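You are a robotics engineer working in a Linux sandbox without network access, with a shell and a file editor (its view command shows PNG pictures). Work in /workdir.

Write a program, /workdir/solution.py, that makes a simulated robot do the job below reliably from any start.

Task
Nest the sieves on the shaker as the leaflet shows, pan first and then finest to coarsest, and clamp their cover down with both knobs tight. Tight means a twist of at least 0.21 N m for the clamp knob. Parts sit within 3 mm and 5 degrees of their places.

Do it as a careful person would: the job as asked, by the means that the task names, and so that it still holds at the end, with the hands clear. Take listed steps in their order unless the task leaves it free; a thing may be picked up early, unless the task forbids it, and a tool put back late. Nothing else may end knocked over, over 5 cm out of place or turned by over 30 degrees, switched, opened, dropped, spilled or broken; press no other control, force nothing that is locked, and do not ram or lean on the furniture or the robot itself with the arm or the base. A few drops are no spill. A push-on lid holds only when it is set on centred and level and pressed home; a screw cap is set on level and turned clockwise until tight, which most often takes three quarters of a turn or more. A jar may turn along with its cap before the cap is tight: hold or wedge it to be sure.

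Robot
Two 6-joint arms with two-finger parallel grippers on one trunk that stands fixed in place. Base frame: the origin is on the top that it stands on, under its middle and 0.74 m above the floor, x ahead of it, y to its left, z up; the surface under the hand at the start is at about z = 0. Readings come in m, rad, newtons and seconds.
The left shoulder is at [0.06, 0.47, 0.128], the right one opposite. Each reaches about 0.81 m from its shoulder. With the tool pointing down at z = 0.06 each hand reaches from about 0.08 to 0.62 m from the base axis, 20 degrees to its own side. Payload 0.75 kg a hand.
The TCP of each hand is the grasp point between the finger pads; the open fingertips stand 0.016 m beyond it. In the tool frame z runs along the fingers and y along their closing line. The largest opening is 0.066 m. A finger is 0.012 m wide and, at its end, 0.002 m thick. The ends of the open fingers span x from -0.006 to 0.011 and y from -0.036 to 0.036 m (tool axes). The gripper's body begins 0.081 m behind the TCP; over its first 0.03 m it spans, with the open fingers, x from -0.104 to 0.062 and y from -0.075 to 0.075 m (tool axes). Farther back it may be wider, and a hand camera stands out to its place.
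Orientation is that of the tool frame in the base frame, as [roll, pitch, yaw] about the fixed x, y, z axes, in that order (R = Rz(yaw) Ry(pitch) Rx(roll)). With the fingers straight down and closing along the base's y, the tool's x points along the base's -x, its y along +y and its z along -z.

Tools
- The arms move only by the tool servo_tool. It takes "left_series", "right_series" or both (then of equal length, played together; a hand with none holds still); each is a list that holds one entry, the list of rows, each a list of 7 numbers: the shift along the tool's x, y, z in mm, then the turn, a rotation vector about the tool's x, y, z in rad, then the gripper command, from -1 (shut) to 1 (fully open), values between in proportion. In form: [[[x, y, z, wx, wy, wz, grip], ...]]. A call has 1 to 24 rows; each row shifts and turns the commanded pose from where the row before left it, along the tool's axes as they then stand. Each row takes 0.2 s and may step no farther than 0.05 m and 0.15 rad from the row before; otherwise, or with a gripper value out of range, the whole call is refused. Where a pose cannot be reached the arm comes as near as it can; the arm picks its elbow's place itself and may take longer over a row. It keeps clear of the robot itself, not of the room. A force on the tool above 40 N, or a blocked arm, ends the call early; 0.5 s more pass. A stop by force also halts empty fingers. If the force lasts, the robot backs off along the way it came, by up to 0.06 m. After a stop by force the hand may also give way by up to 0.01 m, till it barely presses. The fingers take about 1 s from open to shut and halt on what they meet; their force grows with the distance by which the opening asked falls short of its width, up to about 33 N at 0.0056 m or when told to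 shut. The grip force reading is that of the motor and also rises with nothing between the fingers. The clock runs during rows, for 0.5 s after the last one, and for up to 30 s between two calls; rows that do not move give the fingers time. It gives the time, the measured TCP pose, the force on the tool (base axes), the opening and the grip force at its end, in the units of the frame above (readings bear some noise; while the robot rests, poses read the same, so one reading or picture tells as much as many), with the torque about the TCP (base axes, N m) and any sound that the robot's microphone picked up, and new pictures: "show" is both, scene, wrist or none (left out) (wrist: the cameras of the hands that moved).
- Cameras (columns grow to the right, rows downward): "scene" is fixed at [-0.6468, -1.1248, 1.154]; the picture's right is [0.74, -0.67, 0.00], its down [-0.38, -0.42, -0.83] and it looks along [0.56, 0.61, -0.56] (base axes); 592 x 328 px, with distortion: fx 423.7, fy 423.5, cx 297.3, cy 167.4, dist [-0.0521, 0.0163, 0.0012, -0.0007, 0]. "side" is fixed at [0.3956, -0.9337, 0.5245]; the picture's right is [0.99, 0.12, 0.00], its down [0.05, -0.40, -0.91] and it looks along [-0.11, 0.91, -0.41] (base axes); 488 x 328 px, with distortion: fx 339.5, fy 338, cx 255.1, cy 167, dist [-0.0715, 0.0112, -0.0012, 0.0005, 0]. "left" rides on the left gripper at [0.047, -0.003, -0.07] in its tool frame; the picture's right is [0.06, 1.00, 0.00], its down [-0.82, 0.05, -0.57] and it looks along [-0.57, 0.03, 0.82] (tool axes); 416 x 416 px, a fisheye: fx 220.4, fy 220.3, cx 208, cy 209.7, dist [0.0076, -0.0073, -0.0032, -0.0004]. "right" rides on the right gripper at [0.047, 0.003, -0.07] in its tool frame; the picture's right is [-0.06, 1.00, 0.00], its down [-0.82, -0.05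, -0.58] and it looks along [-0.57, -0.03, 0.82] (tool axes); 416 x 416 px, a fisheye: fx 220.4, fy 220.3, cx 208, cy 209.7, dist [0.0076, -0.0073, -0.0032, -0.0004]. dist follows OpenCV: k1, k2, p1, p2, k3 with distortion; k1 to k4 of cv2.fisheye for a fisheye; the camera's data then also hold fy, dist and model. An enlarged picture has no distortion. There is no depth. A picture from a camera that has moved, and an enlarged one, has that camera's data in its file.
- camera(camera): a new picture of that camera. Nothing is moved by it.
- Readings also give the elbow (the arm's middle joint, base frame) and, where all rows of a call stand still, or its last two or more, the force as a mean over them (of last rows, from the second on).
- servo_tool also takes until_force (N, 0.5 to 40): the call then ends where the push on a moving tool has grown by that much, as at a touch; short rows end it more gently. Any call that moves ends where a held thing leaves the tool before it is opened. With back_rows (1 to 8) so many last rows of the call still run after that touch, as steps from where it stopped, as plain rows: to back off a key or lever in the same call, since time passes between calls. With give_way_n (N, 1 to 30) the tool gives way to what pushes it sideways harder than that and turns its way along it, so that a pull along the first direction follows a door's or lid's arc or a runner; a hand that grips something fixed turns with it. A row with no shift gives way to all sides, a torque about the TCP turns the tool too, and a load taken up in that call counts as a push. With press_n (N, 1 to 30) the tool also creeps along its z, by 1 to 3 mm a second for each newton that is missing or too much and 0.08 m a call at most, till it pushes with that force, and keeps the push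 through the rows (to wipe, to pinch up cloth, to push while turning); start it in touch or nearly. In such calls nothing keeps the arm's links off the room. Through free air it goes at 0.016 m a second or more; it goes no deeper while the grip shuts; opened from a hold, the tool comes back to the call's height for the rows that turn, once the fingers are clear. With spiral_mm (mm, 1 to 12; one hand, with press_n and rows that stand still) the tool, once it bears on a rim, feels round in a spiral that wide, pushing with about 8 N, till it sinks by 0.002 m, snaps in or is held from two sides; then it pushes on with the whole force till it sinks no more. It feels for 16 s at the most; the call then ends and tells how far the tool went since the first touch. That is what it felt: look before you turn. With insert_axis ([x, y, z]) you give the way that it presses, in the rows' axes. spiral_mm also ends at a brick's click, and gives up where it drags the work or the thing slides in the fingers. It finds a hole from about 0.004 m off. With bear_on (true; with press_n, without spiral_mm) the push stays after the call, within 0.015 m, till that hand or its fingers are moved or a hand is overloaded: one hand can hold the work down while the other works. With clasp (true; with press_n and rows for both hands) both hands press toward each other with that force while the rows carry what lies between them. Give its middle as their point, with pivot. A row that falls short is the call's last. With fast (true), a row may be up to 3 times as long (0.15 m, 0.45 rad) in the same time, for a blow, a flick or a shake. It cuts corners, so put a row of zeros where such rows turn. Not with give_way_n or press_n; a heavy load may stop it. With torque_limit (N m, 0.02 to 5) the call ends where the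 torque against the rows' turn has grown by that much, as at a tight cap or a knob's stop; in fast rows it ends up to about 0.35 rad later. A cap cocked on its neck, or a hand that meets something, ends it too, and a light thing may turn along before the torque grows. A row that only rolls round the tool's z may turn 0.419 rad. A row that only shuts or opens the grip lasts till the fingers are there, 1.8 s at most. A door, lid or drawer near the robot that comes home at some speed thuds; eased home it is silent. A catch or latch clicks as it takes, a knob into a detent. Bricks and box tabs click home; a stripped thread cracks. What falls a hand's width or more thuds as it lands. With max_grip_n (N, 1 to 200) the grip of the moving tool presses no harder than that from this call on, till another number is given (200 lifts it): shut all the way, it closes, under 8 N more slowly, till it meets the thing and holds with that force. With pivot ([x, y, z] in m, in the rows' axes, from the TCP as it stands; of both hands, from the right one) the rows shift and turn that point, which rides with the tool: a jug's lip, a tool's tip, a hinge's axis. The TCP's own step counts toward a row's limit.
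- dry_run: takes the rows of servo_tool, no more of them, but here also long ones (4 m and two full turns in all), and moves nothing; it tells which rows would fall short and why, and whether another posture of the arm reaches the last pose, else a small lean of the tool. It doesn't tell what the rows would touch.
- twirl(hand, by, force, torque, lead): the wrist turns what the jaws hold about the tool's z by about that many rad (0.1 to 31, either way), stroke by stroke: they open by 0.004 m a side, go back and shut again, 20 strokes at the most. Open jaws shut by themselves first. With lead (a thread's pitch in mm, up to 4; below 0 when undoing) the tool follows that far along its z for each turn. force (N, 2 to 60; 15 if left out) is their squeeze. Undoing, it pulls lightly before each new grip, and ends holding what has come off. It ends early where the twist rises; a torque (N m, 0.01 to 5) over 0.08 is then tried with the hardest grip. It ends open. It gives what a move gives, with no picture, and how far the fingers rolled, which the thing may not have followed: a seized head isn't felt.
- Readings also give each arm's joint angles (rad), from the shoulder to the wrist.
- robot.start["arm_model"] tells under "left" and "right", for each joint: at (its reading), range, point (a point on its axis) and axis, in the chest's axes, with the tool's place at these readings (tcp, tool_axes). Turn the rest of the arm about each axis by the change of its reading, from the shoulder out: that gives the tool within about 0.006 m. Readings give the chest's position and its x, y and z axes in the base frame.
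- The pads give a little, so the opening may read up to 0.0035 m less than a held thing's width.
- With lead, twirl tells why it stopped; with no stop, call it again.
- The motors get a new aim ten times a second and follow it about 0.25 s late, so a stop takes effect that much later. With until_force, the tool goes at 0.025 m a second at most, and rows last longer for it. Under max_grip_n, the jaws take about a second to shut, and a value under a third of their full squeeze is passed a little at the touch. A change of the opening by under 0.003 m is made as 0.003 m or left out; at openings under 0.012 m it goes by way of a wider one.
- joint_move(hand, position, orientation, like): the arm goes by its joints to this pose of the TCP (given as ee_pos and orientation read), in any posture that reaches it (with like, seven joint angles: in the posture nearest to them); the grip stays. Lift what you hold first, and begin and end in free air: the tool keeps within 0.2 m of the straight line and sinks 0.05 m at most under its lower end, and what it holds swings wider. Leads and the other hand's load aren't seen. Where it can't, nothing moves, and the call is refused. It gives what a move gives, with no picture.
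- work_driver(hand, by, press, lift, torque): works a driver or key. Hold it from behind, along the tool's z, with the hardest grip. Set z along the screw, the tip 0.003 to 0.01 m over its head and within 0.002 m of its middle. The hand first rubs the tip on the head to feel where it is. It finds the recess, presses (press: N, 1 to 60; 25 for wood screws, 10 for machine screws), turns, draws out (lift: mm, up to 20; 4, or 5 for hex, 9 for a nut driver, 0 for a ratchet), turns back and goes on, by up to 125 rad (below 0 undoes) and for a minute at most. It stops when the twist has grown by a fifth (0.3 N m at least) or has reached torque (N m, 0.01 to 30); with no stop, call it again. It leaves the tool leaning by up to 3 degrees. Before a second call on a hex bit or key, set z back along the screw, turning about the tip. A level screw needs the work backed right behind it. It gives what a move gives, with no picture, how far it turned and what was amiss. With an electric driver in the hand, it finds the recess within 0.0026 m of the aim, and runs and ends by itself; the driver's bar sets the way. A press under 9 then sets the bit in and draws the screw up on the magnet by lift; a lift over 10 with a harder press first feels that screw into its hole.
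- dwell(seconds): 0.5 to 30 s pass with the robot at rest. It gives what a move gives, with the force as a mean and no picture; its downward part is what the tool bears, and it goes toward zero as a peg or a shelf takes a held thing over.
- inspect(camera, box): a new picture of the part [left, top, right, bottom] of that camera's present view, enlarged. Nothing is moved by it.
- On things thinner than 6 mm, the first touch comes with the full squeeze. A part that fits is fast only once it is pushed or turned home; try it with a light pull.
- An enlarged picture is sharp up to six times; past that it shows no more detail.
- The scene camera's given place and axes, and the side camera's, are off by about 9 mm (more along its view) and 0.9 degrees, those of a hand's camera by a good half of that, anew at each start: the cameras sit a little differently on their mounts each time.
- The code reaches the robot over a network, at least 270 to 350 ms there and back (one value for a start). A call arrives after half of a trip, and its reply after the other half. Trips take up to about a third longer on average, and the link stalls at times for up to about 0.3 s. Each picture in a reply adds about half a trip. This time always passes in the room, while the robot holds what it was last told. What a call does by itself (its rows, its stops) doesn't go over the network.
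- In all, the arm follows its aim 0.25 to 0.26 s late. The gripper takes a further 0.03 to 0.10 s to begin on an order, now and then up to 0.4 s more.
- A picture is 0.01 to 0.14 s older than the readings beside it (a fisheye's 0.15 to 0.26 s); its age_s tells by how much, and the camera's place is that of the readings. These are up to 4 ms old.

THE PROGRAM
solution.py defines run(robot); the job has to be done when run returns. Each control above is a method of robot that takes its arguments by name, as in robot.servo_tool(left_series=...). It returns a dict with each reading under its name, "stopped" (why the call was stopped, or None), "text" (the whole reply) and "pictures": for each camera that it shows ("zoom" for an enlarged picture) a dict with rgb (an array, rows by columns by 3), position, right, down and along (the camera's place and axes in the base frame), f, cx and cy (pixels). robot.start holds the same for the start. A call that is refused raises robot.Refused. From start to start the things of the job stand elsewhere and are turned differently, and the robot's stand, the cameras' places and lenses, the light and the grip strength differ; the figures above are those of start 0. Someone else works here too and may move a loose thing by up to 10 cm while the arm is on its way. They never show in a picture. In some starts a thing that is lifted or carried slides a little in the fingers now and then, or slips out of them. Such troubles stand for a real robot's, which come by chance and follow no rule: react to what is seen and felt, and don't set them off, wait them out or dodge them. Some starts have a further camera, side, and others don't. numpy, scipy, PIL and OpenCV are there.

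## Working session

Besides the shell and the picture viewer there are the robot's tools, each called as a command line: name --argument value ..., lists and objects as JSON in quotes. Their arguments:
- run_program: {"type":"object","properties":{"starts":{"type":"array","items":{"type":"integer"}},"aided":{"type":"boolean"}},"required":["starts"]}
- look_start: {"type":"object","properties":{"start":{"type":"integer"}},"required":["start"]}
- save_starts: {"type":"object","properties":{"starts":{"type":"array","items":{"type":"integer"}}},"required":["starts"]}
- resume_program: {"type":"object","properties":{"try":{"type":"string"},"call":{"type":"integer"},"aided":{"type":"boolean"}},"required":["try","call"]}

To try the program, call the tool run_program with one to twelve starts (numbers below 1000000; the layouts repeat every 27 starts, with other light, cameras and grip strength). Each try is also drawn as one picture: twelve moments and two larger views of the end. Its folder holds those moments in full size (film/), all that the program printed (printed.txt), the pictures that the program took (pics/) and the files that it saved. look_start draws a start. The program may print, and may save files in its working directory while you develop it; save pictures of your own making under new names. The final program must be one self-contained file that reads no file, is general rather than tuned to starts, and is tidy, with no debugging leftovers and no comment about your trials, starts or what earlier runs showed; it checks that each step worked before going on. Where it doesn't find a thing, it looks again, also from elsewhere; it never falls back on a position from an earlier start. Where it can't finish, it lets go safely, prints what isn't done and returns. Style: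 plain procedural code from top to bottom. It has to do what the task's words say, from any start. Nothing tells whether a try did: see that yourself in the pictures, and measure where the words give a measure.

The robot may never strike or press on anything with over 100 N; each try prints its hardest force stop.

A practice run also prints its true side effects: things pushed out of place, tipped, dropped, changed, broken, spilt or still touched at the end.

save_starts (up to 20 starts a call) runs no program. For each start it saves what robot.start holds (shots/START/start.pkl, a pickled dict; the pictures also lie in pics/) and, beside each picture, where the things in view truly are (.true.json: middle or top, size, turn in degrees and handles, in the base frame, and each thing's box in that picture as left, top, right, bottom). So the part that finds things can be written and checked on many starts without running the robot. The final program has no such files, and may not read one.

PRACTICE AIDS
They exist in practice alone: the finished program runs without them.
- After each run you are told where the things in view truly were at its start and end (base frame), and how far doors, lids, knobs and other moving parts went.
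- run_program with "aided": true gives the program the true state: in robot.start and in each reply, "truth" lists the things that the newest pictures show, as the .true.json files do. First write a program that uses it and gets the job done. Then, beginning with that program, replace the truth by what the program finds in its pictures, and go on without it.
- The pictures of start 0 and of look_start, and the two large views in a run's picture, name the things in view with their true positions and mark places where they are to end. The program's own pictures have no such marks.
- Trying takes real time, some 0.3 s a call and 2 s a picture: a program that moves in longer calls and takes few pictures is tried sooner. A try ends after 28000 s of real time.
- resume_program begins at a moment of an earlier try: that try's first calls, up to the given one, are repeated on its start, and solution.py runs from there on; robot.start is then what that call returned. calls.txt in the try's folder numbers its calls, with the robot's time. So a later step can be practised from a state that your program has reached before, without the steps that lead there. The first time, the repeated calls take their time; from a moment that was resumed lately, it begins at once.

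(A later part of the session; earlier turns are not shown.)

```bash
cd /workdir; grep -E "^@|TROUBLE|rests|stand up|SOUND|stopped|look_for" runs/042*/log.txt | grep -v "TROUBLE dropped"| cut -c1-160
```

```text
@ drop at [ 0.3497 -0.1727  0.0978]
SOUND call 14 heard: thud
@ fell [([0.431, -0.135, 0.011], 0), ([0.299, -0.167, 0.011], 180)]
   look_for knob 1 [ 0.3025 -0.1671 -0.    ] 0.52 0.3
   rests [0.52, 0.41, 0.41, 0.74]
stand up knob 1 left merit 0.0161 swing 90.0 tilt -39.99999999999999 call 46
@ after stand up [([0.431, -0.135, 0.011], 0), ([0.269, 0.404, 0.014], 90)]
   look_for knob 1 [ 0.2682  0.406  -0.    ] 0.7 0.45
   rests [0.45, 0.51, 0.79, 0.34]
stand up knob 1 left merit 0.0095 swing 45.0 tilt -45.00000000000001 call 93
@ after stand up [([0.431, -0.135, 0.011], 0), ([0.191, -0.041, 0.013], 47)]
   look_for knob 1 [ 0.1921 -0.0442  0.    ] 0.86 0.59
   rests [0.47, 0.73, 0.5, 0.35]
stand up knob 1 right merit 0.0059 swing 45.0 tilt -39.99999999999999 call 137
@ after stand up [([0.431, -0.135, 0.011], 0), ([0.305, -0.241, 0.011], 0)]
   look_for knob 1 [ 0.3078 -0.2416 -0.    ] 0.89 0.76
   rests [0.79, 0.53, 0.48, 0.4]
@ end None [([0.431, -0.135, 0.011], 0), ([0.305, -0.241, 0.011], 0)] [array([ 0.307 , -0.2415, -0.    ]), array([ 0.433 , -0.1362, -0.    ])]
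@ end None [([0.204, 0.065, 0.011], 0), ([0.305, -0.241, 0.011], 0)] [array([ 0.307 , -0.2415, -0.    ]), array([ 0.2042,  0.0636, -0.    ])]
@ drop at [ 0.3386 -0.1784  0.1137]
SOUND call 217 heard: thud
@ fell [([0.204, 0.065, 0.011], 0), ([0.315, -0.446, 0.013], 47)]
   look_for knob 1 [ 0.3148 -0.3002  0.    ] 0.0 0.05
   look_for knob 1 [ 0.4897 -0.069  -0.    ] 0.04 0.1
   look_for knob 1 [ 0.3173 -0.449  -0.    ] 0.82 0.55
   rests [0.45, 0.73, 0.44, 0.34]
stand up knob 1 right merit 0.0213 swing 45.0 tilt -40.000000000000014 call 281
@ after stand up [([0.204, 0.065, 0.011], 0), ([0.509, -0.208, 0.011], 0)]
   look_for knob 1 [ 0.5114 -0.2083 -0.    ] 0.9 0.64
   rests [0.78, 0.56, 0.54, 0.43]
@ end None [([0.204, 0.065, 0.011], 0), ([0.509, -0.208, 0.011], 0)] [array([ 0.5114, -0.2082, -0.    ]), array([ 0.2042,  0.0636, -0.    ])]
@ drop at [0.2941 0.0765 0.145 ]
SOUND call 333 heard: thud
@ fell [([0.132, 0.064, 0.011], 180), ([0.509, -0.208, 0.011], 0)]
   look_for knob 2 [ 0.1432  0.0666 -0.    ] 0.54 0.34
   rests [0.32, 0.31, 0.35, 0.32]
@ end None [([0.132, 0.064, 0.011], 180), ([0.509, -0.208, 0.011], 0)] [array([ 0.5114, -0.2082, -0.    ]), array([ 0.1335,  0.0619, -0.007 ])]
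@ drop at [ 0.4898 -0.1479  0.1475]
SOUND call 385 heard: thud
@ fell [([0.132, 0.064, 0.011], 180), ([0.488, -0.149, 0.011], 0)]
   look_for knob 1 [ 0.4897 -0.1492 -0.    ] 0.87 0.65
   rests [0.73, 0.51, 0.49, 0.4]
@ end None [([0.132, 0.064, 0.011], 180), ([0.488, -0.149, 0.011], 0)] [array([ 0.4898, -0.1486, -0.    ]), array([ 0.1335,  0.0619, -0.007 ])]
@ drop at [0.2339 0.0741 0.0596]
@ fell [([0.226, 0.059, 0.011], 180), ([0.488, -0.149, 0.011], 0)]
   look_for knob 2 [ 0.229   0.0622 -0.    ] 0.7 0.44
   rests [0.53, 0.42, 0.36, 0.74]
stand up knob 2 right merit 0.0161 swing 90.0 tilt -39.99999999999999 call 465
@ after stand up [([0.287, -0.196, 0.014], 90), ([0.488, -0.149, 0.011], 0)]
   look_for knob 2 [ 0.2898 -0.1987 -0.    ] 0.64 0.45
   rests [0.42, 0.45, 0.69, 0.33]
stand up knob 2 right merit 0.0321 swing 45.0 tilt -20.00000000000001 call 505
@ after stand up [([0.4, -0.399, 0.013], 47), ([0.488, -0.149, 0.011], 0)]
   look_for knob 2 [ 0.4057 -0.4007 -0.    ] 0.85 0.57
   rests [0.47, 0.74, 0.46, 0.4]
stand up knob 2 right merit 0.0348 swing 45.0 tilt -25.000000000000004 call 543
@ after stand up [([0.545, -0.269, 0.011], 0), ([0.488, -0.149, 0.011], 0)]
   look_for knob 2 [ 0.5466 -0.2693 -0.    ] 0.89 0.71
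   rests [0.75, 0.53, 0.48, 0.37]
@ end None [([0.545, -0.269, 0.011], 0), ([0.488, -0.149, 0.011], 0)] [array([ 0.4898, -0.1486, -0.    ]), array([ 0.547, -0.269, -0.   ])]
@ drop at [ 0.4509 -0.117   0.1908]
SOUND call 595 heard: thud
@ fell [([0.545, -0.269, 0.011], 0), ([0.727, -0.313, 0.011], 180)]
   look_for knob 1 [ 0.527  -0.2542  0.    ] 0.06 0.22
   look_for knob 1 [ 0.5309 -0.2535 -0.    ] 0.19 0.29
   look_for knob 1 [ 0.7224 -0.3104 -0.    ] 0.67 0.54
   rests [0.43, 0.38, 0.39, 0.75]
stand up knob 1 right merit 0.0162 swing 90.0 tilt -39.99999999999999 call 658
@ after stand up [([0.545, -0.269, 0.011], 0), ([0.267, -0.137, 0.014], 90)]
   look_for knob 1 [ 0.268  -0.1387 -0.    ] 0.57 0.46
   rests [0.45, 0.47, 0.72, 0.35]
stand up knob 1 right merit 0.0254 swing 45.0 tilt -35.00000000000002 call 697
@ after stand up [([0.545, -0.269, 0.011], 0), ([0.422, -0.293, 0.013], 47)]
   look_for knob 1 [ 0.4251 -0.2917 -0.    ] 0.77 0.52
   rests [0.48, 0.69, 0.47, 0.38]
stand up knob 1 right merit 0.0351 swing 45.0 tilt -25.000000000000004 call 737
@ after stand up [([0.545, -0.269, 0.011], 0), ([0.546, -0.154, 0.011], 0)]
   look_for knob 1 [ 0.5467 -0.1539 -0.    ] 0.87 0.62
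   rests [0.78, 0.58, 0.53, 0.46]
@ end None [([0.545, -0.269, 0.011], 0), ([0.546, -0.154, 0.011], 0)] [array([ 0.5475, -0.1532, -0.    ]), array([ 0.547, -0.269, -0.   ])]
@ end None [([0.242, 0.018, 0.011], 0), ([0.546, -0.154, 0.011], 0)] [array([ 0.5475, -0.1532, -0.    ]), array([ 0.2427,  0.0167, -0.    ])]
@ drop at [ 0.5048 -0.1235  0.141 ]
SOUND call 813 heard: thud
@ fell [([0.242, 0.018, 0.011], 0), ([0.463, -0.136, 0.011], 180)]
   look_for knob 1 [ 0.4691 -0.1408 -0.    ] 0.61 0.35
   rests [0.49, 0.4, 0.4, 0.73]
stand up knob 1 right merit 0.0161 swing 90.0 tilt -39.99999999999999 call 842
@ after stand up [([0.242, 0.018, 0.011], 0), ([0.397, -0.371, 0.014], 90)]
   look_for knob 1 [ 0.3996 -0.3722  0.    ] 0.63 0.47
   rests [0.47, 0.5, 0.7, 0.36]
stand up knob 1 right merit 0.0320 swing 45.0 tilt -20.00000000000001 call 885
@ after stand up [([0.242, 0.018, 0.011], 0), ([0.46, -0.173, 0.013], 47)]
   look_for knob 1 [ 0.4653 -0.1741  0.    ] 0.86 0.57
   rests [0.49, 0.69, 0.48, 0.37]
stand up knob 1 right merit 0.0325 swing 45.0 tilt -25.000000000000004 call 921
@ after stand up [([0.242, 0.018, 0.011], 0), ([0.402, -0.255, 0.011], 0)]
   look_for knob 1 [ 0.4044 -0.2559 -0.    ] 0.9 0.67
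   rests [0.74, 0.55, 0.48, 0.41]
@ end None [([0.242, 0.018, 0.011], 0), ([0.402, -0.255, 0.011], 0)] [array([ 0.4047, -0.2555, -0.    ]), array([ 0.2427,  0.0167, -0.    ])]
@ drop at [0.2981 0.0679 0.1225]
SOUND call 980 heard: thud
@ fell [([0.332, 0.065, 0.014], 90), ([0.402, -0.255, 0.011], 0)]
   look_for knob 2 [ 0.3402  0.069  -0.    ] 0.84 0.4
   rests [0.3, 0.36, 0.39, 0.27]
@ end None [([0.332, 0.065, 0.014], 90), ([0.402, -0.255, 0.011], 0)] [array([ 0.4047, -0.2555, -0.    ]), array([ 0.343 ,  0.0668, -0.0076])]
```

```bash
cd /workdir; cat b.sh; wc -l src/*.py; ls runs | tail -30; cat /tmp/a1.txt /tmp/a2.txt | tail -40
```

```text
#!/bin/bash
cd /workdir; cat src/*.py dev/rec.py dev/$1.py > solution.py; python -m py_compile solution.py
   97 src/a_kin.py
   86 src/b_pic.py
  127 src/c_find.py
  272 src/d_fit.py
  187 src/e_room.py
  342 src/f_move.py
  322 src/g_carry.py
  432 src/h_job.py
 1865 total
035_start2
036_start27
036_start28
036_start32
036_start33
036_start34
036_start37
036_start38
036_start39
036_start41
036_start43
036_start51
036_start52
037_start39
038_start29
038_start30
038_start31
038_start35
038_start36
038_start40
038_start42
038_start44
038_start45
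038_start46
038_start47
038_start48
039_start36
040_start36
041_start36
042_start47
036_start27 px 1.6 2.4 prior 1.3 min match 0.57 sha 0.62/0.66 []
036_start28 px 1.3 2.9 prior 1.4 min match 0.53 sha 0.62/0.64 []
036_start32 px 1.8 3.4 prior 1.2 min match 0.53 sha 0.62/0.68 []
036_start33 px 1.2 2.0 prior 1.9 min match 0.55 sha 0.62/0.67 []
036_start34 px 0.8 1.3 prior 1.7 min match 0.57 sha 0.60/0.65 []
036_start37 px 1.8 4.1 prior 1.9 min match 0.56 sha 0.61/0.65 []
036_start38 px 1.7 2.8 prior 1.6 min match 0.49 sha 0.56/0.56 []
036_start39 px 2.7 4.7 prior 1.9 min match 0.46 sha 0.62/0.68 []
036_start41 px 1.4 2.5 prior 1.8 min match 0.58 sha 0.60/0.64 []
036_start43 px 1.8 4.5 prior 2.5 min match 0.49 sha 0.62/0.68 []
036_start51 px 1.0 2.4 prior 1.9 min match 0.45 sha 0.59/0.63 ['knob 2']
036_start52 px 1.6 2.4 prior 1.1 min match 0.55 sha 0.60/0.67 []
031_start12 px 2.7 4.8 prior 1.8 min match 0.53 sha 0.61/0.66 []
031_start13 px 1.6 2.3 prior 1.1 min match 0.59 sha 0.62/0.66 []
031_start15 px 0.6 1.3 prior 1.1 min match 0.54 sha 0.58/0.60 []
031_start17 px 1.6 3.3 prior 1.5 min match 0.51 sha 0.64/0.64 []
031_start2 px 0.7 1.4 prior 1.1 min match 0.49 sha 0.61/0.65 []
031_start24 px 0.9 2.2 prior 1.6 min match 0.44 sha 0.61/0.63 ['knob 2']
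031_start26 px 1.4 2.5 prior 1.9 min match 0.53 sha 0.60/0.66 []
031_start4 px 1.6 3.0 prior 1.5 min match 0.57 sha 0.63/0.64 []
../runs/025_start0 'right'
../runs/026_start0 'right'
027_start0 px 1.1 2.2 prior 1.4 min match 0.55 sha 0.63/0.65 []
027_start1 px 1.6 2.8 prior 1.1 min match 0.55 sha 0.61/0.67 []
027_start2 px 0.7 1.3 prior 1.1 min match 0.50 sha 0.61/0.65 []
027_start3 px 1.2 2.0 prior 2.3 min match 0.65 sha 0.64/0.68 []
../runs/028_start0 [Errno 2] No such file or directory: '../runs/028_start0/calls.pkl'
029_start12 px 2.7 5.2 prior 1.9 min match 0.51 sha 0.60/0.66 []
029_start13 px 1.2 2.3 prior 1.1 min match 0.60 sha 0.60/0.64 []
029_start15 px 0.9 1.5 prior 1.1 min match 0.55 sha 0.58/0.61 []
029_start17 px 1.2 3.4 prior 1.5 min match 0.49 sha 0.63/0.64 []
029_start19 px 1.1 2.0 prior 1.0 min match 0.56 sha 0.60/0.64 []
029_start2 px 1.2 1.9 prior 1.2 min match 0.49 sha 0.60/0.64 []
029_start24 px 1.1 2.6 prior 1.6 min match 0.45 sha 0.60/0.63 ['knob 2']
029_start26 px 1.4 2.2 prior 1.8 min match 0.53 sha 0.60/0.66 []
029_start3 px 1.2 2.2 prior 2.3 min match 0.64 sha 0.64/0.69 []
029_start4 px 2.1 4.1 prior 1.5 min match 0.55 sha 0.61/0.64 []
029_start8 px 0.9 2.1 prior 1.2 min match 0.48 sha 0.57/0.62 []
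029_start9 px 1.2 3.2 prior 1.5 min match 0.54 sha 0.59/0.61 []
```

```bash
cd /workdir; cat src/a_kin.py src/b_pic.py
```

```text
"""Nest the sieves on the shaker, put on cover and clamp bar, and tighten both knobs."""
from types import SimpleNamespace

import cv2
import numpy as np
from scipy.optimize import least_squares
from scipy.sparse.csgraph import dijkstra
from scipy.spatial.transform import Rotation

# ---------------------------------------------------------------- geometry

UP = np.array([0.0, 0.0, 1.0])
HANDS = ("right", "left")
SIDE = {"right": -1, "left": 1}
SHOULDER = {h: np.array([0.06, 0.47 * SIDE[h], 0.128]) for h in HANDS}
# The pose of each arm's root as the readings have it.
AS_READ = {h: (SHOULDER[h], np.eye(3)) for h in HANDS}
UPPER_ARM, FOREARM, HAND, BEND = 0.30585, 0.3, 0.1997, 0.19596
# The useful range of the right arm's joints; the left arm's is its mirror image.
Q_MIN = np.array([-1.3, -0.85, 0.48, -2.92, 0.28, -2.92])
Q_MAX = np.array([1.338, 1.205, 2.9, 2.92, 2.17, 2.92])


class Trouble(Exception):
    """A step that could not be done."""


def rot(v):
    return cv2.Rodrigues(np.asarray(v, float))[0]


def rotvec(R):
    return Rotation.from_matrix(R).as_rotvec()


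def rz(a):
    R = np.zeros(np.shape(a) + (3, 3))
    R[..., 0, 0] = R[..., 1, 1] = np.cos(a)
    R[..., 1, 0], R[..., 0, 1], R[..., 2, 2] = np.sin(a), -np.sin(a), 1
    return R


def ry(a):
    return rz(a)[..., [1, 2, 0], :][..., [1, 2, 0]]


def unit(v):
    return v / (np.linalg.norm(v, axis=-1, keepdims=True) + 1e-12)


def wrap(a):
    return (a + np.pi) % (2 * np.pi) - np.pi


def heading(v):
    return np.arctan2(v[..., 1], v[..., 0])


def leaning(yaw, tilt):
    """Tool axes with the fingers down, swung forward by tilt along yaw; they close level."""
    return rz(yaw) @ ry(np.pi - tilt)


def chain(root, q):
    """Elbow, wrist and tool axes of the arm with this root at these joint angles (one set or many)."""
    q = np.moveaxis(q, -1, 0)
    waist = root[1] @ rz(q[0])
    elbow, fore = root[0] + (waist @ ry(q[1] + BEND))[..., 2] * UPPER_ARM, waist @ ry(q[1] + q[2])
    return elbow, elbow + fore[..., 2] * FOREARM, fore @ rz(q[3]) @ ry(q[4]) @ rz(q[5])


def forward(root, q):
    _, wrist, R = chain(root, q)
    return wrist + R[..., 2] * HAND, R


def inverse(root, p, R):
    w = (p - R[..., 2] * HAND - root[0]) @ root[1]
    c = np.clip(((w * w).sum(-1) - UPPER_ARM ** 2 - FOREARM ** 2) / (2 * UPPER_ARM * FOREARM), -1, 1)
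    bend, waist = np.arccos(c), heading(w)
    lift = (np.arctan2(np.hypot(w[..., 0], w[..., 1]), w[..., 2])
            - np.arctan2(FOREARM * np.sin(bend), UPPER_ARM + FOREARM * c))
    M = np.swapaxes(root[1] @ rz(waist) @ ry(lift + bend), -1, -2) @ R
    return np.stack([waist, lift - BEND, bend + BEND, heading(M[..., 2]), np.arccos(np.clip(M[..., 2, 2], -1, 1)),
                     np.arctan2(M[..., 2, 1], -M[..., 2, 0])], -1)


def mirrored(hand, q):
    return q * [-SIDE[hand], 1, 1, -SIDE[hand], 1, -SIDE[hand]]


def slack(hand, q):
    """How far the nearest joint is from the end of its useful range."""
    q = mirrored(hand, q)
    return np.minimum(q - Q_MIN, Q_MAX - q).min(-1)


# ---------------------------------------------------------------- pictures

# Direction of each colour in the plane (red - green, blue - green), and the least saturation that counts.
HUE = {"blue": (-0.32, 0.95, 0.24), "green": (-0.92, -0.39, 0.04), "yellow": (0.2, -0.98, 0.12),
       "orange": (0.8, -0.6, 0.04), "red": (1.0, -0.03, 0.05), "bar": (-0.32, 0.95, 0.4)}


def camera_axes(picture):
    U, _, V = np.linalg.svd(np.array([picture["right"], picture["down"], picture["along"]]).T)
    return U @ V


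def read_pose(reply, hand):
    turn = Rotation.from_euler("xyz", reply[hand + "_orientation"])
    return np.array(reply[hand + "_ee_pos"]), turn.as_matrix()


def camera_mount(start, hand):
    """The given place and axes of a hand's camera in its tool frame."""
    p, R = read_pose(start, hand)
    picture = start["pictures"][hand]
    return R.T @ (picture["position"] - p), R.T @ camera_axes(picture)


def make_view(hand, mount, picture):
    """A picture together with the joint readings at which it was taken."""
    R = camera_axes(picture) @ mount[1].T
    return dict(picture, hand=hand, mount=mount, wide=picture.get("model") == "fisheye",
                q=inverse(AS_READ[hand], picture["position"] - R @ mount[0], R))


# The likely errors of an arm: six joint offsets, shift and turn of its camera, shift and lean of its root.
ERROR_SPREAD = np.array([0.05] * 6 + [0.006] * 3 + [0.009] * 3 + [0.002] * 3 + [0.0035] * 2)
ERRORS = len(ERROR_SPREAD)


def true_root(hand, errors):
    return SHOULDER[hand] + errors[12:15], rot([*errors[15:], 0])


def eye(view, errors):
    """True place and axes of a view's camera."""
    p, R = forward(true_root(view["hand"], errors), view["q"] + errors[:6])
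    return p + R @ (view["mount"][0] + errors[6:9]), R @ rot(errors[9:12]) @ view["mount"][1]


def lens(view, c):
    """Pixels of points given in the camera's axes."""
    if view["wide"]:
        r = np.hypot(c[..., 0], c[..., 1]) + 1e-12
        a = np.arctan2(r, c[..., 2])
        xy = c[..., :2] * (a * np.polyval([*view["dist"][::-1], 1], np.minimum(a * a, 1.7)) / r)[..., None]
    else:
        xy = c[..., :2] / np.maximum(c[..., 2:], 1e-3)
    return xy * [view["f"], view.get("fy", view["f"])] + [view["cx"], view["cy"]]


def sample(image, pixels):
    """Image values at pixels given as an array of rows by columns by 2; zero outside."""
    return cv2.remap(image, np.clip(pixels, -9, 9999).astype(np.float32), None, cv2.INTER_LINEAR)


def table_tint(views):
    """The colour of the table top, which fills most of these views."""
    rgb = np.concatenate([v["rgb"][30:160:3, 90:330:3].reshape(-1, 3) for v in views]).astype(np.float32) + 1
    rgb = rgb[rgb.mean(1) > 0.7 * np.median(rgb.mean(1))]
    return np.median(rgb / rgb.mean(1, keepdims=True), 0)


def develop(view, tint):
    """Add brightness and two colour channels, and a mask of what the dark robot does not cover."""
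    rgb = cv2.GaussianBlur(view["rgb"].astype(np.float32), (0, 0), 0.6) / tint
    grey = rgb.mean(2)
    level = np.percentile(grey, 75)
    scale = 0.7 * cv2.GaussianBlur(grey, (0, 0), 25) + 0.4 * level + 3
    view["F"] = np.dstack([grey, rgb[..., 0] - rgb[..., 1], rgb[..., 2] - rgb[..., 1]]) / scale[..., None]
    dark = (cv2.GaussianBlur(rgb, (0, 0), 1).max(2) < 0.45 * level) & (np.ptp(rgb, axis=2) < 0.2 * level)
    dark = cv2.morphologyEx(dark.astype(np.uint8), cv2.MORPH_OPEN, np.ones((5, 5), np.uint8))
    labels = cv2.connectedComponents(dark)[1]
    border = np.concatenate([labels[0], labels[-1], labels[:, 0], labels[:, -1]])
    robot = np.isin(labels, border[border > 0]).astype(np.uint8)
    robot[[0, -1]] = robot[:, [0, -1]] = 1
    view["open"] = 1 - cv2.dilate(robot, np.ones((7, 7), np.uint8)).astype(np.float32)
    return view
```

```bash
cd /workdir; cat src/c_find.py src/d_fit.py
```

```text
# ---------------------------------------------------------------- finding things

SIEVES = ("blue", "green", "yellow", "orange", "red")
CELL = 0.003
GRID = np.stack(np.meshgrid(np.arange(-0.12, 0.78, CELL), np.arange(-0.63, 0.69, CELL), [0.0], indexing="ij"),
                -1)[:, :, 0].astype(np.float32)
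KERNEL_X, KERNEL_Y = np.mgrid[-40:41, -40:41] * CELL
KERNEL_R = np.hypot(KERNEL_X, KERNEL_Y)


def overhead(view, errors, z):
    """A view mapped onto the level plane at height z, and how well it shows each cell."""
    place, axes = eye(view, errors)
    ray = GRID + (z * UP - place).astype(np.float32)
    pixels = lens(view, ray @ axes.astype(np.float32))
    far = np.linalg.norm(ray, axis=2)
    good = np.clip((0.75 - far) / 0.15, 0, 1) * np.clip((-ray[..., 2] / far - 0.3) / 0.15, 0, 1)
    return sample(view["F"], pixels), sample(view["open"], pixels) * good


def hue_match(F, name):
    a, b, floor = HUE[name]
    toward, aside = F[..., 1] * a + F[..., 2] * b, np.abs(F[..., 1] * b - F[..., 2] * a)
    return np.clip(((toward - (2.6 if name in ("orange", "red") else 1) * aside) / (F[..., 0] + 0.2) - floor) / 0.15, 0, 1)


def edge_directions(F):
    """Edge directions as unit vectors of the doubled angle, shortened where the edge is faint."""
    gx, gy = cv2.Sobel(F, -1, 0, 1) / 8, cv2.Sobel(F, -1, 1, 0) / 8
    return np.dstack([(gx * gx - gy * gy).sum(2), 2 * (gx * gy).sum(2)]) / ((gx * gx + gy * gy).sum(2) + 4e-4)[..., None]


def blend(layers, channel):
    total = sum(np.atleast_3d(channel(F)) * weight[..., None] for F, weight in layers)
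    return np.squeeze(total / (sum(weight for _, weight in layers) + 0.2)[..., None]).astype(np.float32)


def mean_over(image, region, weights=1.0):
    return cv2.filter2D(image, -1, (region * weights / region.sum()).astype(np.float32), borderType=cv2.BORDER_CONSTANT)


def band(inner, outer):
    return (KERNEL_R >= inner) & (KERNEL_R < outer)


def circle_match(layers, radius):
    directions, a = blend(layers, edge_directions), 2 * np.arctan2(KERNEL_Y, KERNEL_X)
    ring = band(radius - 0.004, radius + 0.004)
    return mean_over(directions[..., 0], ring, np.cos(a)) + mean_over(directions[..., 1], ring, np.sin(a))


def darkness(F):
    return np.clip((0.5 - F[..., 0] - np.hypot(F[..., 1], F[..., 2]) / 2) / 0.2, 0, 1)


def chart(layers, kind):
    """For each cell, how much the layers look as if a thing of this kind stood there."""
    if kind in SIEVES:
        image = blend(layers, lambda F: hue_match(F, kind))
        halves = [mean_over(image, band(0.042, 0.056) & half) for half in
                  (KERNEL_X > 0, KERNEL_X < 0, KERNEL_Y > 0, KERNEL_Y < 0)]
        return (np.mean(halves, 0) + np.min(halves, 0)) / 2 - mean_over(image, band(0, 0.03) | band(0.068, 0.078))
    if kind == "bar":
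        image, best = blend(layers, lambda F: hue_match(F, kind)), 0
        for a in np.arange(0, np.pi, np.pi / 16):
            along = np.abs(KERNEL_X * np.cos(a) + KERNEL_Y * np.sin(a))
            across = np.abs(KERNEL_Y * np.cos(a) - KERNEL_X * np.sin(a))
            inside = (along < 0.096) & (across < 0.018)
            around = (along < 0.118) & (across < 0.04) & ~inside
            best = np.maximum(best, mean_over(image, inside | around, np.where(inside, 2.7, -1.3)))
        return best
    if kind == "knob":
        image = blend(layers, darkness)
        return mean_over(image, band(0, 0.015)) - mean_over(image, band(0.023, 0.035))
    if kind == "shaker":
        return circle_match(layers, 0.0505)
    knob = np.clip(mean_over(blend(layers, darkness), band(0, 0.01)) / 0.4, 0, 1)
    return circle_match(layers, 0.0495) * (knob if kind == "cover" else 1 - knob)


CHART_HEIGHT = {"bar": 0.008, "cover": 0.008, "knob": 0.014, "pan": 0.029, "shaker": 0.071}


def peaks(score, count, apart=0.02):
    """The highest cells of a chart, best first, with their values."""
    found, score = [], score.copy()
    for _ in range(count):
        cell = np.unravel_index(score.argmax(), score.shape)
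        found.append((GRID[cell].astype(float), score[cell]))
        score[np.linalg.norm(GRID - GRID[cell], axis=2) < apart] = -1
    return found


def sightings(views, layers, name):
    """Where single views show the middle of a coloured thing, as far as they agree: the place, and each view's pixel."""
    found = [(view, *peaks(chart([layer], name), 1)[0]) for view, layer in zip(views, layers)]
    found = [entry for entry in found if entry[2] > (0.5 if name == "bar" else 0.12)]
    support = [sum(value ** 2 for _, b, value in found if np.linalg.norm(a - b) < 0.07) for _, a, _ in found]
    middle, pixels = found[np.argmax(support)][1] if found else np.zeros(3), []
    for view, spot, _ in found:
        place, axes = eye(view, np.zeros(ERRORS))
        if np.linalg.norm(spot - middle) < 0.12:
            pixels.append((view, lens(view, (spot + 0.018 * UP - place) @ axes)))
    return middle[:2], pixels


def rough_errors(views):
    """First estimate of both arms' errors, from the middles of the coloured things in single views."""
    names, layers = SIEVES + ("bar",), [overhead(view, np.zeros(ERRORS), 0.018) for view in views]
    spots, marks = zip(*[sightings(views, layers, name) for name in names])

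    def misfit(x, softening):
        errors, middles = x[:2 * ERRORS].reshape(2, -1), x[2 * ERRORS:].reshape(-1, 2)
        out = list(errors / ERROR_SPREAD * 0.5)
        for name, middle, pixels in zip(names, middles, marks):
            for view, pixel in pixels:
                place, axes = eye(view, errors[HANDS.index(view["hand"])])
                off = (lens(view, (np.append(middle, 0.008 if name == "bar" else 0.018) - place) @ axes) - pixel) / 3
                out.append(off / (1 + off @ off) ** softening)
        return np.concatenate(out)

    x = np.concatenate([np.zeros(2 * ERRORS), *spots])
    for softening in (0.25, 0.4):
        x = least_squares(misfit, x, x_scale=0.02, max_nfev=25, args=(softening,)).x
    return dict(zip(HANDS, x[:2 * ERRORS].reshape(2, -1)))


# ---------------------------------------------------------------- fitting edges

PLAIN, COLOUR, DARK = 0, 1, 2
# Circular edges in mm: radius, height, what marks the edge, the way to the marked side (outward, upward),
# and the range in which it shows, as the cosine between the outward direction and the way to the camera.
CIRCLES = {
    "sieve": [(51.0, 30.0, PLAIN, (1, 0), -1, 0.03), (47.1, 26.6, COLOUR, (0, -1), -1, -0.08),
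              (47.0, 29.0, PLAIN, (1, 0), 0.1, 1), (50.3, 26.7, COLOUR, (0, -1), 0.2, 1),
              (50.3, 11.9, COLOUR, (0, 1), 0.2, 1), (46.7, 11.5, COLOUR, (0, 1), -0.85, -0.15),
              (50.4, 7.0, PLAIN, (1, 0), 0.2, 1)],
    "pan": [(50.9, 30.1, PLAIN, (1, 0), -1, 0.03), (47.7, 30.3, PLAIN, (1, 0), 0.1, 1),
            (46.8, 29.2, PLAIN, (1, 0), -1, -0.1), (50.8, 8.1, PLAIN, (1, 0), 0.1, 1)],
    "cover": [(51.0, 8.8, PLAIN, (1, 0), -1, 0), (50.9, 5.1, PLAIN, (1, 0), 0.05, 1),
              (8.9, 9.4, DARK, (-1, 0), 0.1, 1), (8.8, 25.8, DARK, (-1, 0), -1, -0.05)],
    "knob": [(14.2, 8.0, DARK, (-1, 0), 0, 1), (14.3, 19.4, DARK, (-1, 0), -1, 0)],
    "near knob": [(14.6, 7.7, DARK, (-1, 0), 0.2, 1), (12.9, 21.0, DARK, (-1, 0), -1, -0.2),
                  (4.2, 21.0, DARK, (-1, 0), -1, 1), (8.3, 0.0, PLAIN, (1, 0), 0.5, 1)],
    "shaker": [(54.0, 73.0, PLAIN, (1, 0), -1, 0), (47.0, 73.0, PLAIN, (1, 0), -1, 1),
               (54.0, 65.0, PLAIN, (1, 0), 0.2, 1)],
    "bar": [],
}
ROD_APART, ROD_RADIUS, ROD_TOP = 0.08, 0.004, 0.2415
# Half length, half width, bottom and top.
SLABS = {"bar": (0.0957, 0.018, 0.0, 0.012), "shaker": (0.062, 0.094, 0.055, 0.065)}


def kind_of(name):
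    return "sieve" if name in SIEVES else name.split()[0]


def lean(thing):
    return np.linalg.norm(thing["R"][:2, 2])


def tumbled_outline(camera):
    """The outline of a knob's black head and bright hub from any side, in rows like those of outline."""
    out, rows = rz(np.linspace(0, 2 * np.pi, 30, endpoint=False))[..., 0], []
    for radius, z, mark, upward in ((14.2, 20, DARK, -1), (14.2, 8.7, DARK, 1), (8.3, 0, PLAIN, 0),
                                    (4.2, 0, DARK, 0), (4.2, 21, PLAIN, 0)):
        rows += [[*(way * radius + UP * z), *np.cross(UP, way), *(UP * upward - way), mark] for way in out]
    for side in np.outer((1, -1), unit(np.cross(UP, camera))):
        for radius, heights, mark in ((14.2, range(10, 20, 2), DARK), (8.3, range(1, 7, 2), PLAIN)):
            rows += [[*(side * radius + UP * z), *UP, *-side, mark] for z in heights]
    rows, steps = np.array(rows), np.arange(-30, 31)
    ray = rows[:, None, :3] + unit(camera * 1000 - rows[:, :3])[:, None] * steps[:, None]
    radius, z = np.hypot(ray[..., 0], ray[..., 1]), ray[..., 2]
    inside = (radius < np.where(z > 9, 13.7, 7.8)) & (z > 0.4) & (z < 19.6)
    # The head's rims show only where nothing of the knob lies behind them either.
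    hidden = (inside & ((steps > 0) | (radius[:, steps == 0] > 14))).any(1)
    return rows[~hidden] / ([1000] * 3 + [1] * 7)


def outline(name, camera):
    """Edge points of a thing that show from a camera place, all in the thing's own axes.

    Each row holds the point, the edge's direction, the way to the marked side and the mark."""
    kind, rows = kind_of(name), []
    if kind == "tumbled":
        return tumbled_outline(camera)

    def add(points, tangents, toward, mark):
        edge = np.hstack([points, np.broadcast_to(tangents, points.shape), np.broadcast_to(toward, points.shape),
                          np.full((len(points), 1), mark)])
        if kind == "bar":
            swept = np.cumsum(np.linalg.norm(np.diff(unit(points - camera), axis=0), axis=1))
            edge = edge[np.unique(swept // 0.02, return_index=True)[1]]
        rows.append(edge)

    def circle(radius, middle, mark, toward, low, high):
        a = np.linspace(0, 2 * np.pi, 60 if radius > 0.02 else 30, endpoint=False)
        out = np.stack([np.cos(a), np.sin(a), 0 * a], 1)
        ray = camera - middle - out * radius
        facing = (unit(ray) * out).sum(1)
        shown = (facing >= low) & (facing <= high)
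        if kind == "sieve" and high < 0:
            at_rim = out * radius + ray * (0.03 - middle[2]) / ray[:, 2:].clip(1e-4)
            shown &= np.hypot(at_rim[:, 0], at_rim[:, 1]) < 0.0468
        out = out[shown]
        add(middle + out * radius, np.cross(UP, out), out * toward[0] + UP * toward[1], mark)

    for radius, z, *rest in CIRCLES["near knob" if kind == "knob" and np.linalg.norm(camera) < 0.125 else kind]:
        circle(radius / 1000, UP * z / 1000, *rest)
    if kind in SLABS:
        *half, bottom, top = SLABS[kind]
        for axis, sign in ((0, 1), (0, -1), (1, 1), (1, -1)):
            out, length = np.eye(3)[axis] * sign, half[1 - axis]
            count = int(length * (600 if kind == "bar" else 200)) + 5
            edge = out * half[axis] + np.outer(np.linspace(-0.9, 0.9, count) * length, np.cross(UP, out))
            near = camera @ out > half[axis]
            add(edge + UP * top, np.cross(UP, out), -out, PLAIN if near or kind == "shaker" else COLOUR)
            if near and kind == "bar":
                add(edge + UP * bottom, np.cross(UP, out), UP, COLOUR)
                for side in np.outer((1, -1), np.cross(UP, out)):
                    if camera @ side < length:
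                        corner = out * half[axis] + side * length
                        add(corner + np.outer(np.linspace(0.002, top - 0.002, 8), UP), UP, -side, COLOUR)
    if kind == "bar":
        for x, radius in ((-ROD_APART, 0.0047), (0, 0.0113), (ROD_APART, 0.0047)):
            circle(radius, np.array([x, 0, 0.012]), PLAIN, (1, 0), -1, 1)
    if kind == "shaker":
        for y in (-ROD_APART, ROD_APART):
            foot = np.array([0, y, 0])
            for side in np.outer((1, -1), unit(np.cross(UP, camera - foot))):
                add(foot + side * ROD_RADIUS + np.outer(np.linspace(0.08, ROD_TOP - 0.006, 20), UP), UP, side, PLAIN)
    return np.vstack(rows)


def measure(view, place, axes, thing, window):
    """Compare a thing's outline with the edges within about window pixels of it in a view.

    Gives the outline's points, each one's pixel motion per metre, how far off the edge lies,
    how clear that edge is, and whether the point is in sight."""
    rows = outline(thing["name"], thing["R"].T @ (place - thing["p"]))
    points, to_camera = rows[:, :3] @ thing["R"].T + thing["p"], thing["R"].T @ axes
    c = (points - place) @ axes
    pixels = lens(view, c)
    motion = np.stack([(lens(view, c + step) - pixels) / 1e-5 for step in np.eye(3) * 1e-5], 2)
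    tangent = unit((motion @ (rows[:, 3:6] @ to_camera)[..., None])[..., 0])
    normal = tangent[:, ::-1] * [-1, 1]
    slope = (normal[:, None] @ motion)[:, 0]
    sign = np.where((slope * (rows[:, 6:9] @ to_camera)).sum(1) < 0, -1, 1)[:, None]
    normal, slope = normal * sign, slope * sign @ axes.T
    steps = np.arange(-np.ceil(2 * window) - 1, np.ceil(2 * window) + 1.1, 0.5)
    line = pixels[:, None] + normal[:, None] * steps[:, None]
    F = sum(sample(view["F"], line + tangent[:, None] * k) for k in (-1.2, 0, 1.2)) / 3
    change, mark = F[:, 2:] - F[:, :-2], rows[:, 9:]
    a, b, _ = HUE.get(thing["name"], (0, 0, 0))
    strength = np.where(mark == PLAIN, np.linalg.norm(change, axis=2),
                        np.where(mark == DARK, -change[..., 0], 1.5 * change[..., 1:] @ [a, b])).clip(0)
    before, at, after, steps = strength[:, :-2], strength[:, 1:-1], strength[:, 2:], steps[2:-2]
    merit = ((at >= before) & (at > after)) * np.sqrt(at) * np.exp(-0.5 * (steps / window) ** 2)
    best = np.arange(len(rows)), merit.argmax(1)
    before, at, after = before[best], at[best], after[best]
    off = steps[best[1]] + 0.25 * np.clip((before - after) / np.minimum(before - 2 * at + after, -1e-9), -1, 1)
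    in_sight = (sample(view["open"], pixels[None])[0] > 0.99) & (c[:, 2] > 0.01)
    return points, slope, off, at ** 2 / (at ** 2 + 0.03 ** 2) * (merit[best] > 0) * in_sight, in_sight


def shows(view, place, axes, thing):
    c = (thing["p"] + 0.02 * UP - place) @ axes
    far = np.linalg.norm(c)
    return c[2] > 0 and far < 0.6 and np.abs(lens(view, c) - view["cx"]).max() < view["cx"] + view["f"] * 0.12 / far


def window_for(view, window):
    return window if view["wide"] else max(window * view["f"] / 315, 1.2)


def weigh(view, off, clear, window):
    return clear / (1 + (off / window) ** 2) ** 2 * 0.3 * min(1, 600 / view["f"])


# How far a pose may be off its guess: each column is a likely shift and turn.
ON_TABLE = np.diag([0.02, 0.02, 1e-6, 1e-6, 1e-6, 0.3])


def calibrate(views, things, errors, windows):
    """Fit both arms' errors, and the places of things standing on the table, to the edges in the views."""
    spread = np.concatenate([ERROR_SPREAD, ERROR_SPREAD, np.tile(np.diag(ON_TABLE), len(things))])
    for window in windows:
        H = np.diag(spread ** -2.0)
        g = -H @ np.concatenate([*(errors[h] for h in HANDS), np.zeros(6 * len(things))])
        for view in views:
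            x, first, wide = errors[view["hand"]], ERRORS * HANDS.index(view["hand"]), window_for(view, window)
            place, axes = eye(view, x)
            moved = [eye(view, x + step) for step in np.eye(ERRORS) * 1e-6]
            effect = np.array([[*(p - place), *rotvec(A @ axes.T)] for p, A in moved]).T / 1e-6
            for k, thing in enumerate(things):
                if shows(view, place, axes, thing):
                    points, slope, off, clear, _ = measure(view, place, axes, thing, wide)
                    J, own = np.zeros((len(off), len(g))), 2 * ERRORS + 6 * k
                    J[:, first:first + ERRORS] = -np.hstack([slope, np.cross(points - place, slope)]) @ effect
                    J[:, own:own + 6] = np.hstack([slope, np.cross(points - thing["p"], slope)])
                    weighted = J.T * weigh(view, off, clear, wide)
                    H, g = H + weighted @ J, g + weighted @ off
        step = np.linalg.solve(H, g)
        for hand, change in zip(HANDS, step[:2 * ERRORS].reshape(2, -1)):
            errors[hand] = errors[hand] + change
        for thing, move in zip(things, step[2 * ERRORS:].reshape(-1, 6)):
            thing.update(p=thing["p"] + move[:3], R=rot(move[3:]) @ thing["R"])


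def fit(views, errors, guess, windows, spread=ON_TABLE):
    """Fit one thing's pose to the views. spread tells how far shift and turn may be off the guess.

    The result also tells how many outline points were in sight and which share of them lay on an edge."""
    thing, moved, prior = dict(guess), np.zeros(6), np.linalg.inv(spread @ spread.T)
    eyes = [(view, *eye(view, errors[view["hand"]])) for view in views]
    for window in windows:
        H, g, hits, count = prior, -prior @ moved, 0, 0
        for view, place, axes in eyes:
            if shows(view, place, axes, thing):
                wide = window_for(view, window)
                points, slope, off, clear, in_sight = measure(view, place, axes, thing, wide)
                J = np.hstack([slope, np.cross(points - thing["p"], slope)])
                weighted = J.T * weigh(view, off, clear, wide)
                H, g = H + weighted @ J, g + weighted @ off
                hits, count = hits + clear @ np.exp(-0.5 * (off / (0.7 * wide)) ** 2), count + in_sight.sum()
        step = np.linalg.solve(H, g)
        moved += step
        thing.update(p=thing["p"] + step[:3], R=rot(step[3:]) @ thing["R"], match=hits / (count + 5), count=count)
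    return thing


def refit(views, errors, guess, spread, starts=18):
    """The best of several fits that begin at the guess and round it."""
    steps = np.random.default_rng(0).normal(size=(starts, 6)) @ spread.T * (np.arange(starts) > 0)[:, None]
    tries = [fit(views[:1], errors, dict(guess, p=guess["p"] + step[:3], R=rot(step[3:]) @ guess["R"]),
                 [14, 9, 6, 4, 3, 2][k % 3:], spread) for k, step in enumerate(steps)]
    tries = sorted(tries, key=lambda t: -t["match"])[:5 if len(views) > 1 else 1]
    finals = [fit(views, errors, thing, [5, 4] * (k % 2) + [3, 2, 2, 1.7], spread) for k, thing in enumerate(tries)]
    return max(finals, key=lambda t: t["match"])


def hidden_by(view, errors, thing):
    """A copy of a view in which the part that a thing covers does not count."""
    place, axes = eye(view, errors[view["hand"]])
    points = outline(thing["name"], thing["R"].T @ (place - thing["p"]))[:, :3]
    points = np.vstack([points, points * [0.92, 0.92, 0]]) @ thing["R"].T + thing["p"]
    hull = cv2.convexHull(lens(view, (points - place) @ axes).clip(-2000, 2000).astype(np.int32))
    return dict(view, open=cv2.erode(cv2.fillConvexPoly(view["open"].copy(), hull, 0), np.ones((7, 7), np.uint8)))


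def unmasked(view):
    """A copy of a view in which dark things that touch the fingers count."""
    return dict(view, open=np.pad(np.ones_like(view["open"][4:-4, 4:-4]), 4))


def search(views, errors, name, free):
    """The best match for a thing on the table, among the cells marked free."""
    kind = name if name in SIEVES else kind_of(name)
    layers = [overhead(view, errors[view["hand"]], CHART_HEIGHT.get(kind, 0.019)) for view in views]
    found = []
    for spot, value in peaks(chart(layers, kind) * free, 3):
        turns = {"bar": np.arange(0, np.pi, 0.1), "shaker": np.arange(-0.7, 0.71, 0.05)}.get(kind, [0])
        tries = [fit(views, errors, dict(name=name, p=spot, R=rz(a)), [2.5]) for a in turns]
        thing = fit(views, errors, max(tries, key=lambda t: t["match"]), [3, 2.5, 2, 1.5, 1.2, 1.2])
        found.append(dict(thing, likeness=value))
    return max(found, key=lambda t: t["match"] * max(t["likeness"], 0) ** 0.5)


HEAD = np.array([0, 0, 0.0145])
# The ways in which a knob comes to rest: how far it is tipped, and how high the middle of its head then is.
RESTS = [(0.0, 0.0145), (np.pi / 4, 0.016), (np.pi / 2, 0.014), (np.pi, 0.0065)]


def fit_resting(views, errors, name, spot):
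    """The pose of a knob near a spot on the table, whichever way up it lies; in doubt, upright."""
    found, spread = [], np.diag([0.004, 0.004, 0.0005, 0.01, 0.01, 0.3])
    for tip, height in RESTS:
        for yaw in np.arange(0, 2 * np.pi, 0.45):
            R, aside = rz(yaw) @ ry(-tip), rz(yaw)[:, 0] * 0.003 * (np.sin(tip) < 0.1)
            guess = dict(name="tumbled", p=np.append(spot[:2], height) + aside - R @ HEAD, R=R)
            found.append(dict(fit(views, errors, guess, [7, 5, 4, 3, 2, 2], spread), name=name, tip=tip))
    log("   rests", [np.round([t["match"] for t in found if t["tip"] == tip], 2).max().item() for tip, _ in RESTS])
    DEBUG["rests"] = found
    return max(found, key=lambda t: t["match"] - 0.04 * (t["tip"] > 0))


def uncovered(things):
    """The cells of the table that none of these things stands on."""
    free = np.ones(GRID.shape[:2], bool)
    for thing in things:
        local = np.abs((GRID - thing["p"]) @ rz(heading(thing["R"][:, 0])))
        if thing["name"] in SLABS:
            half = (0.1, 0.022) if thing["name"] == "bar" else (0.08, 0.11)
            free &= (local[..., :2] > half).any(2)
        else:
            free &= np.hypot(local[..., 0], local[..., 1]) > (0.025 if kind_of(thing["name"]) == "knob" else 0.06)
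    return free
```

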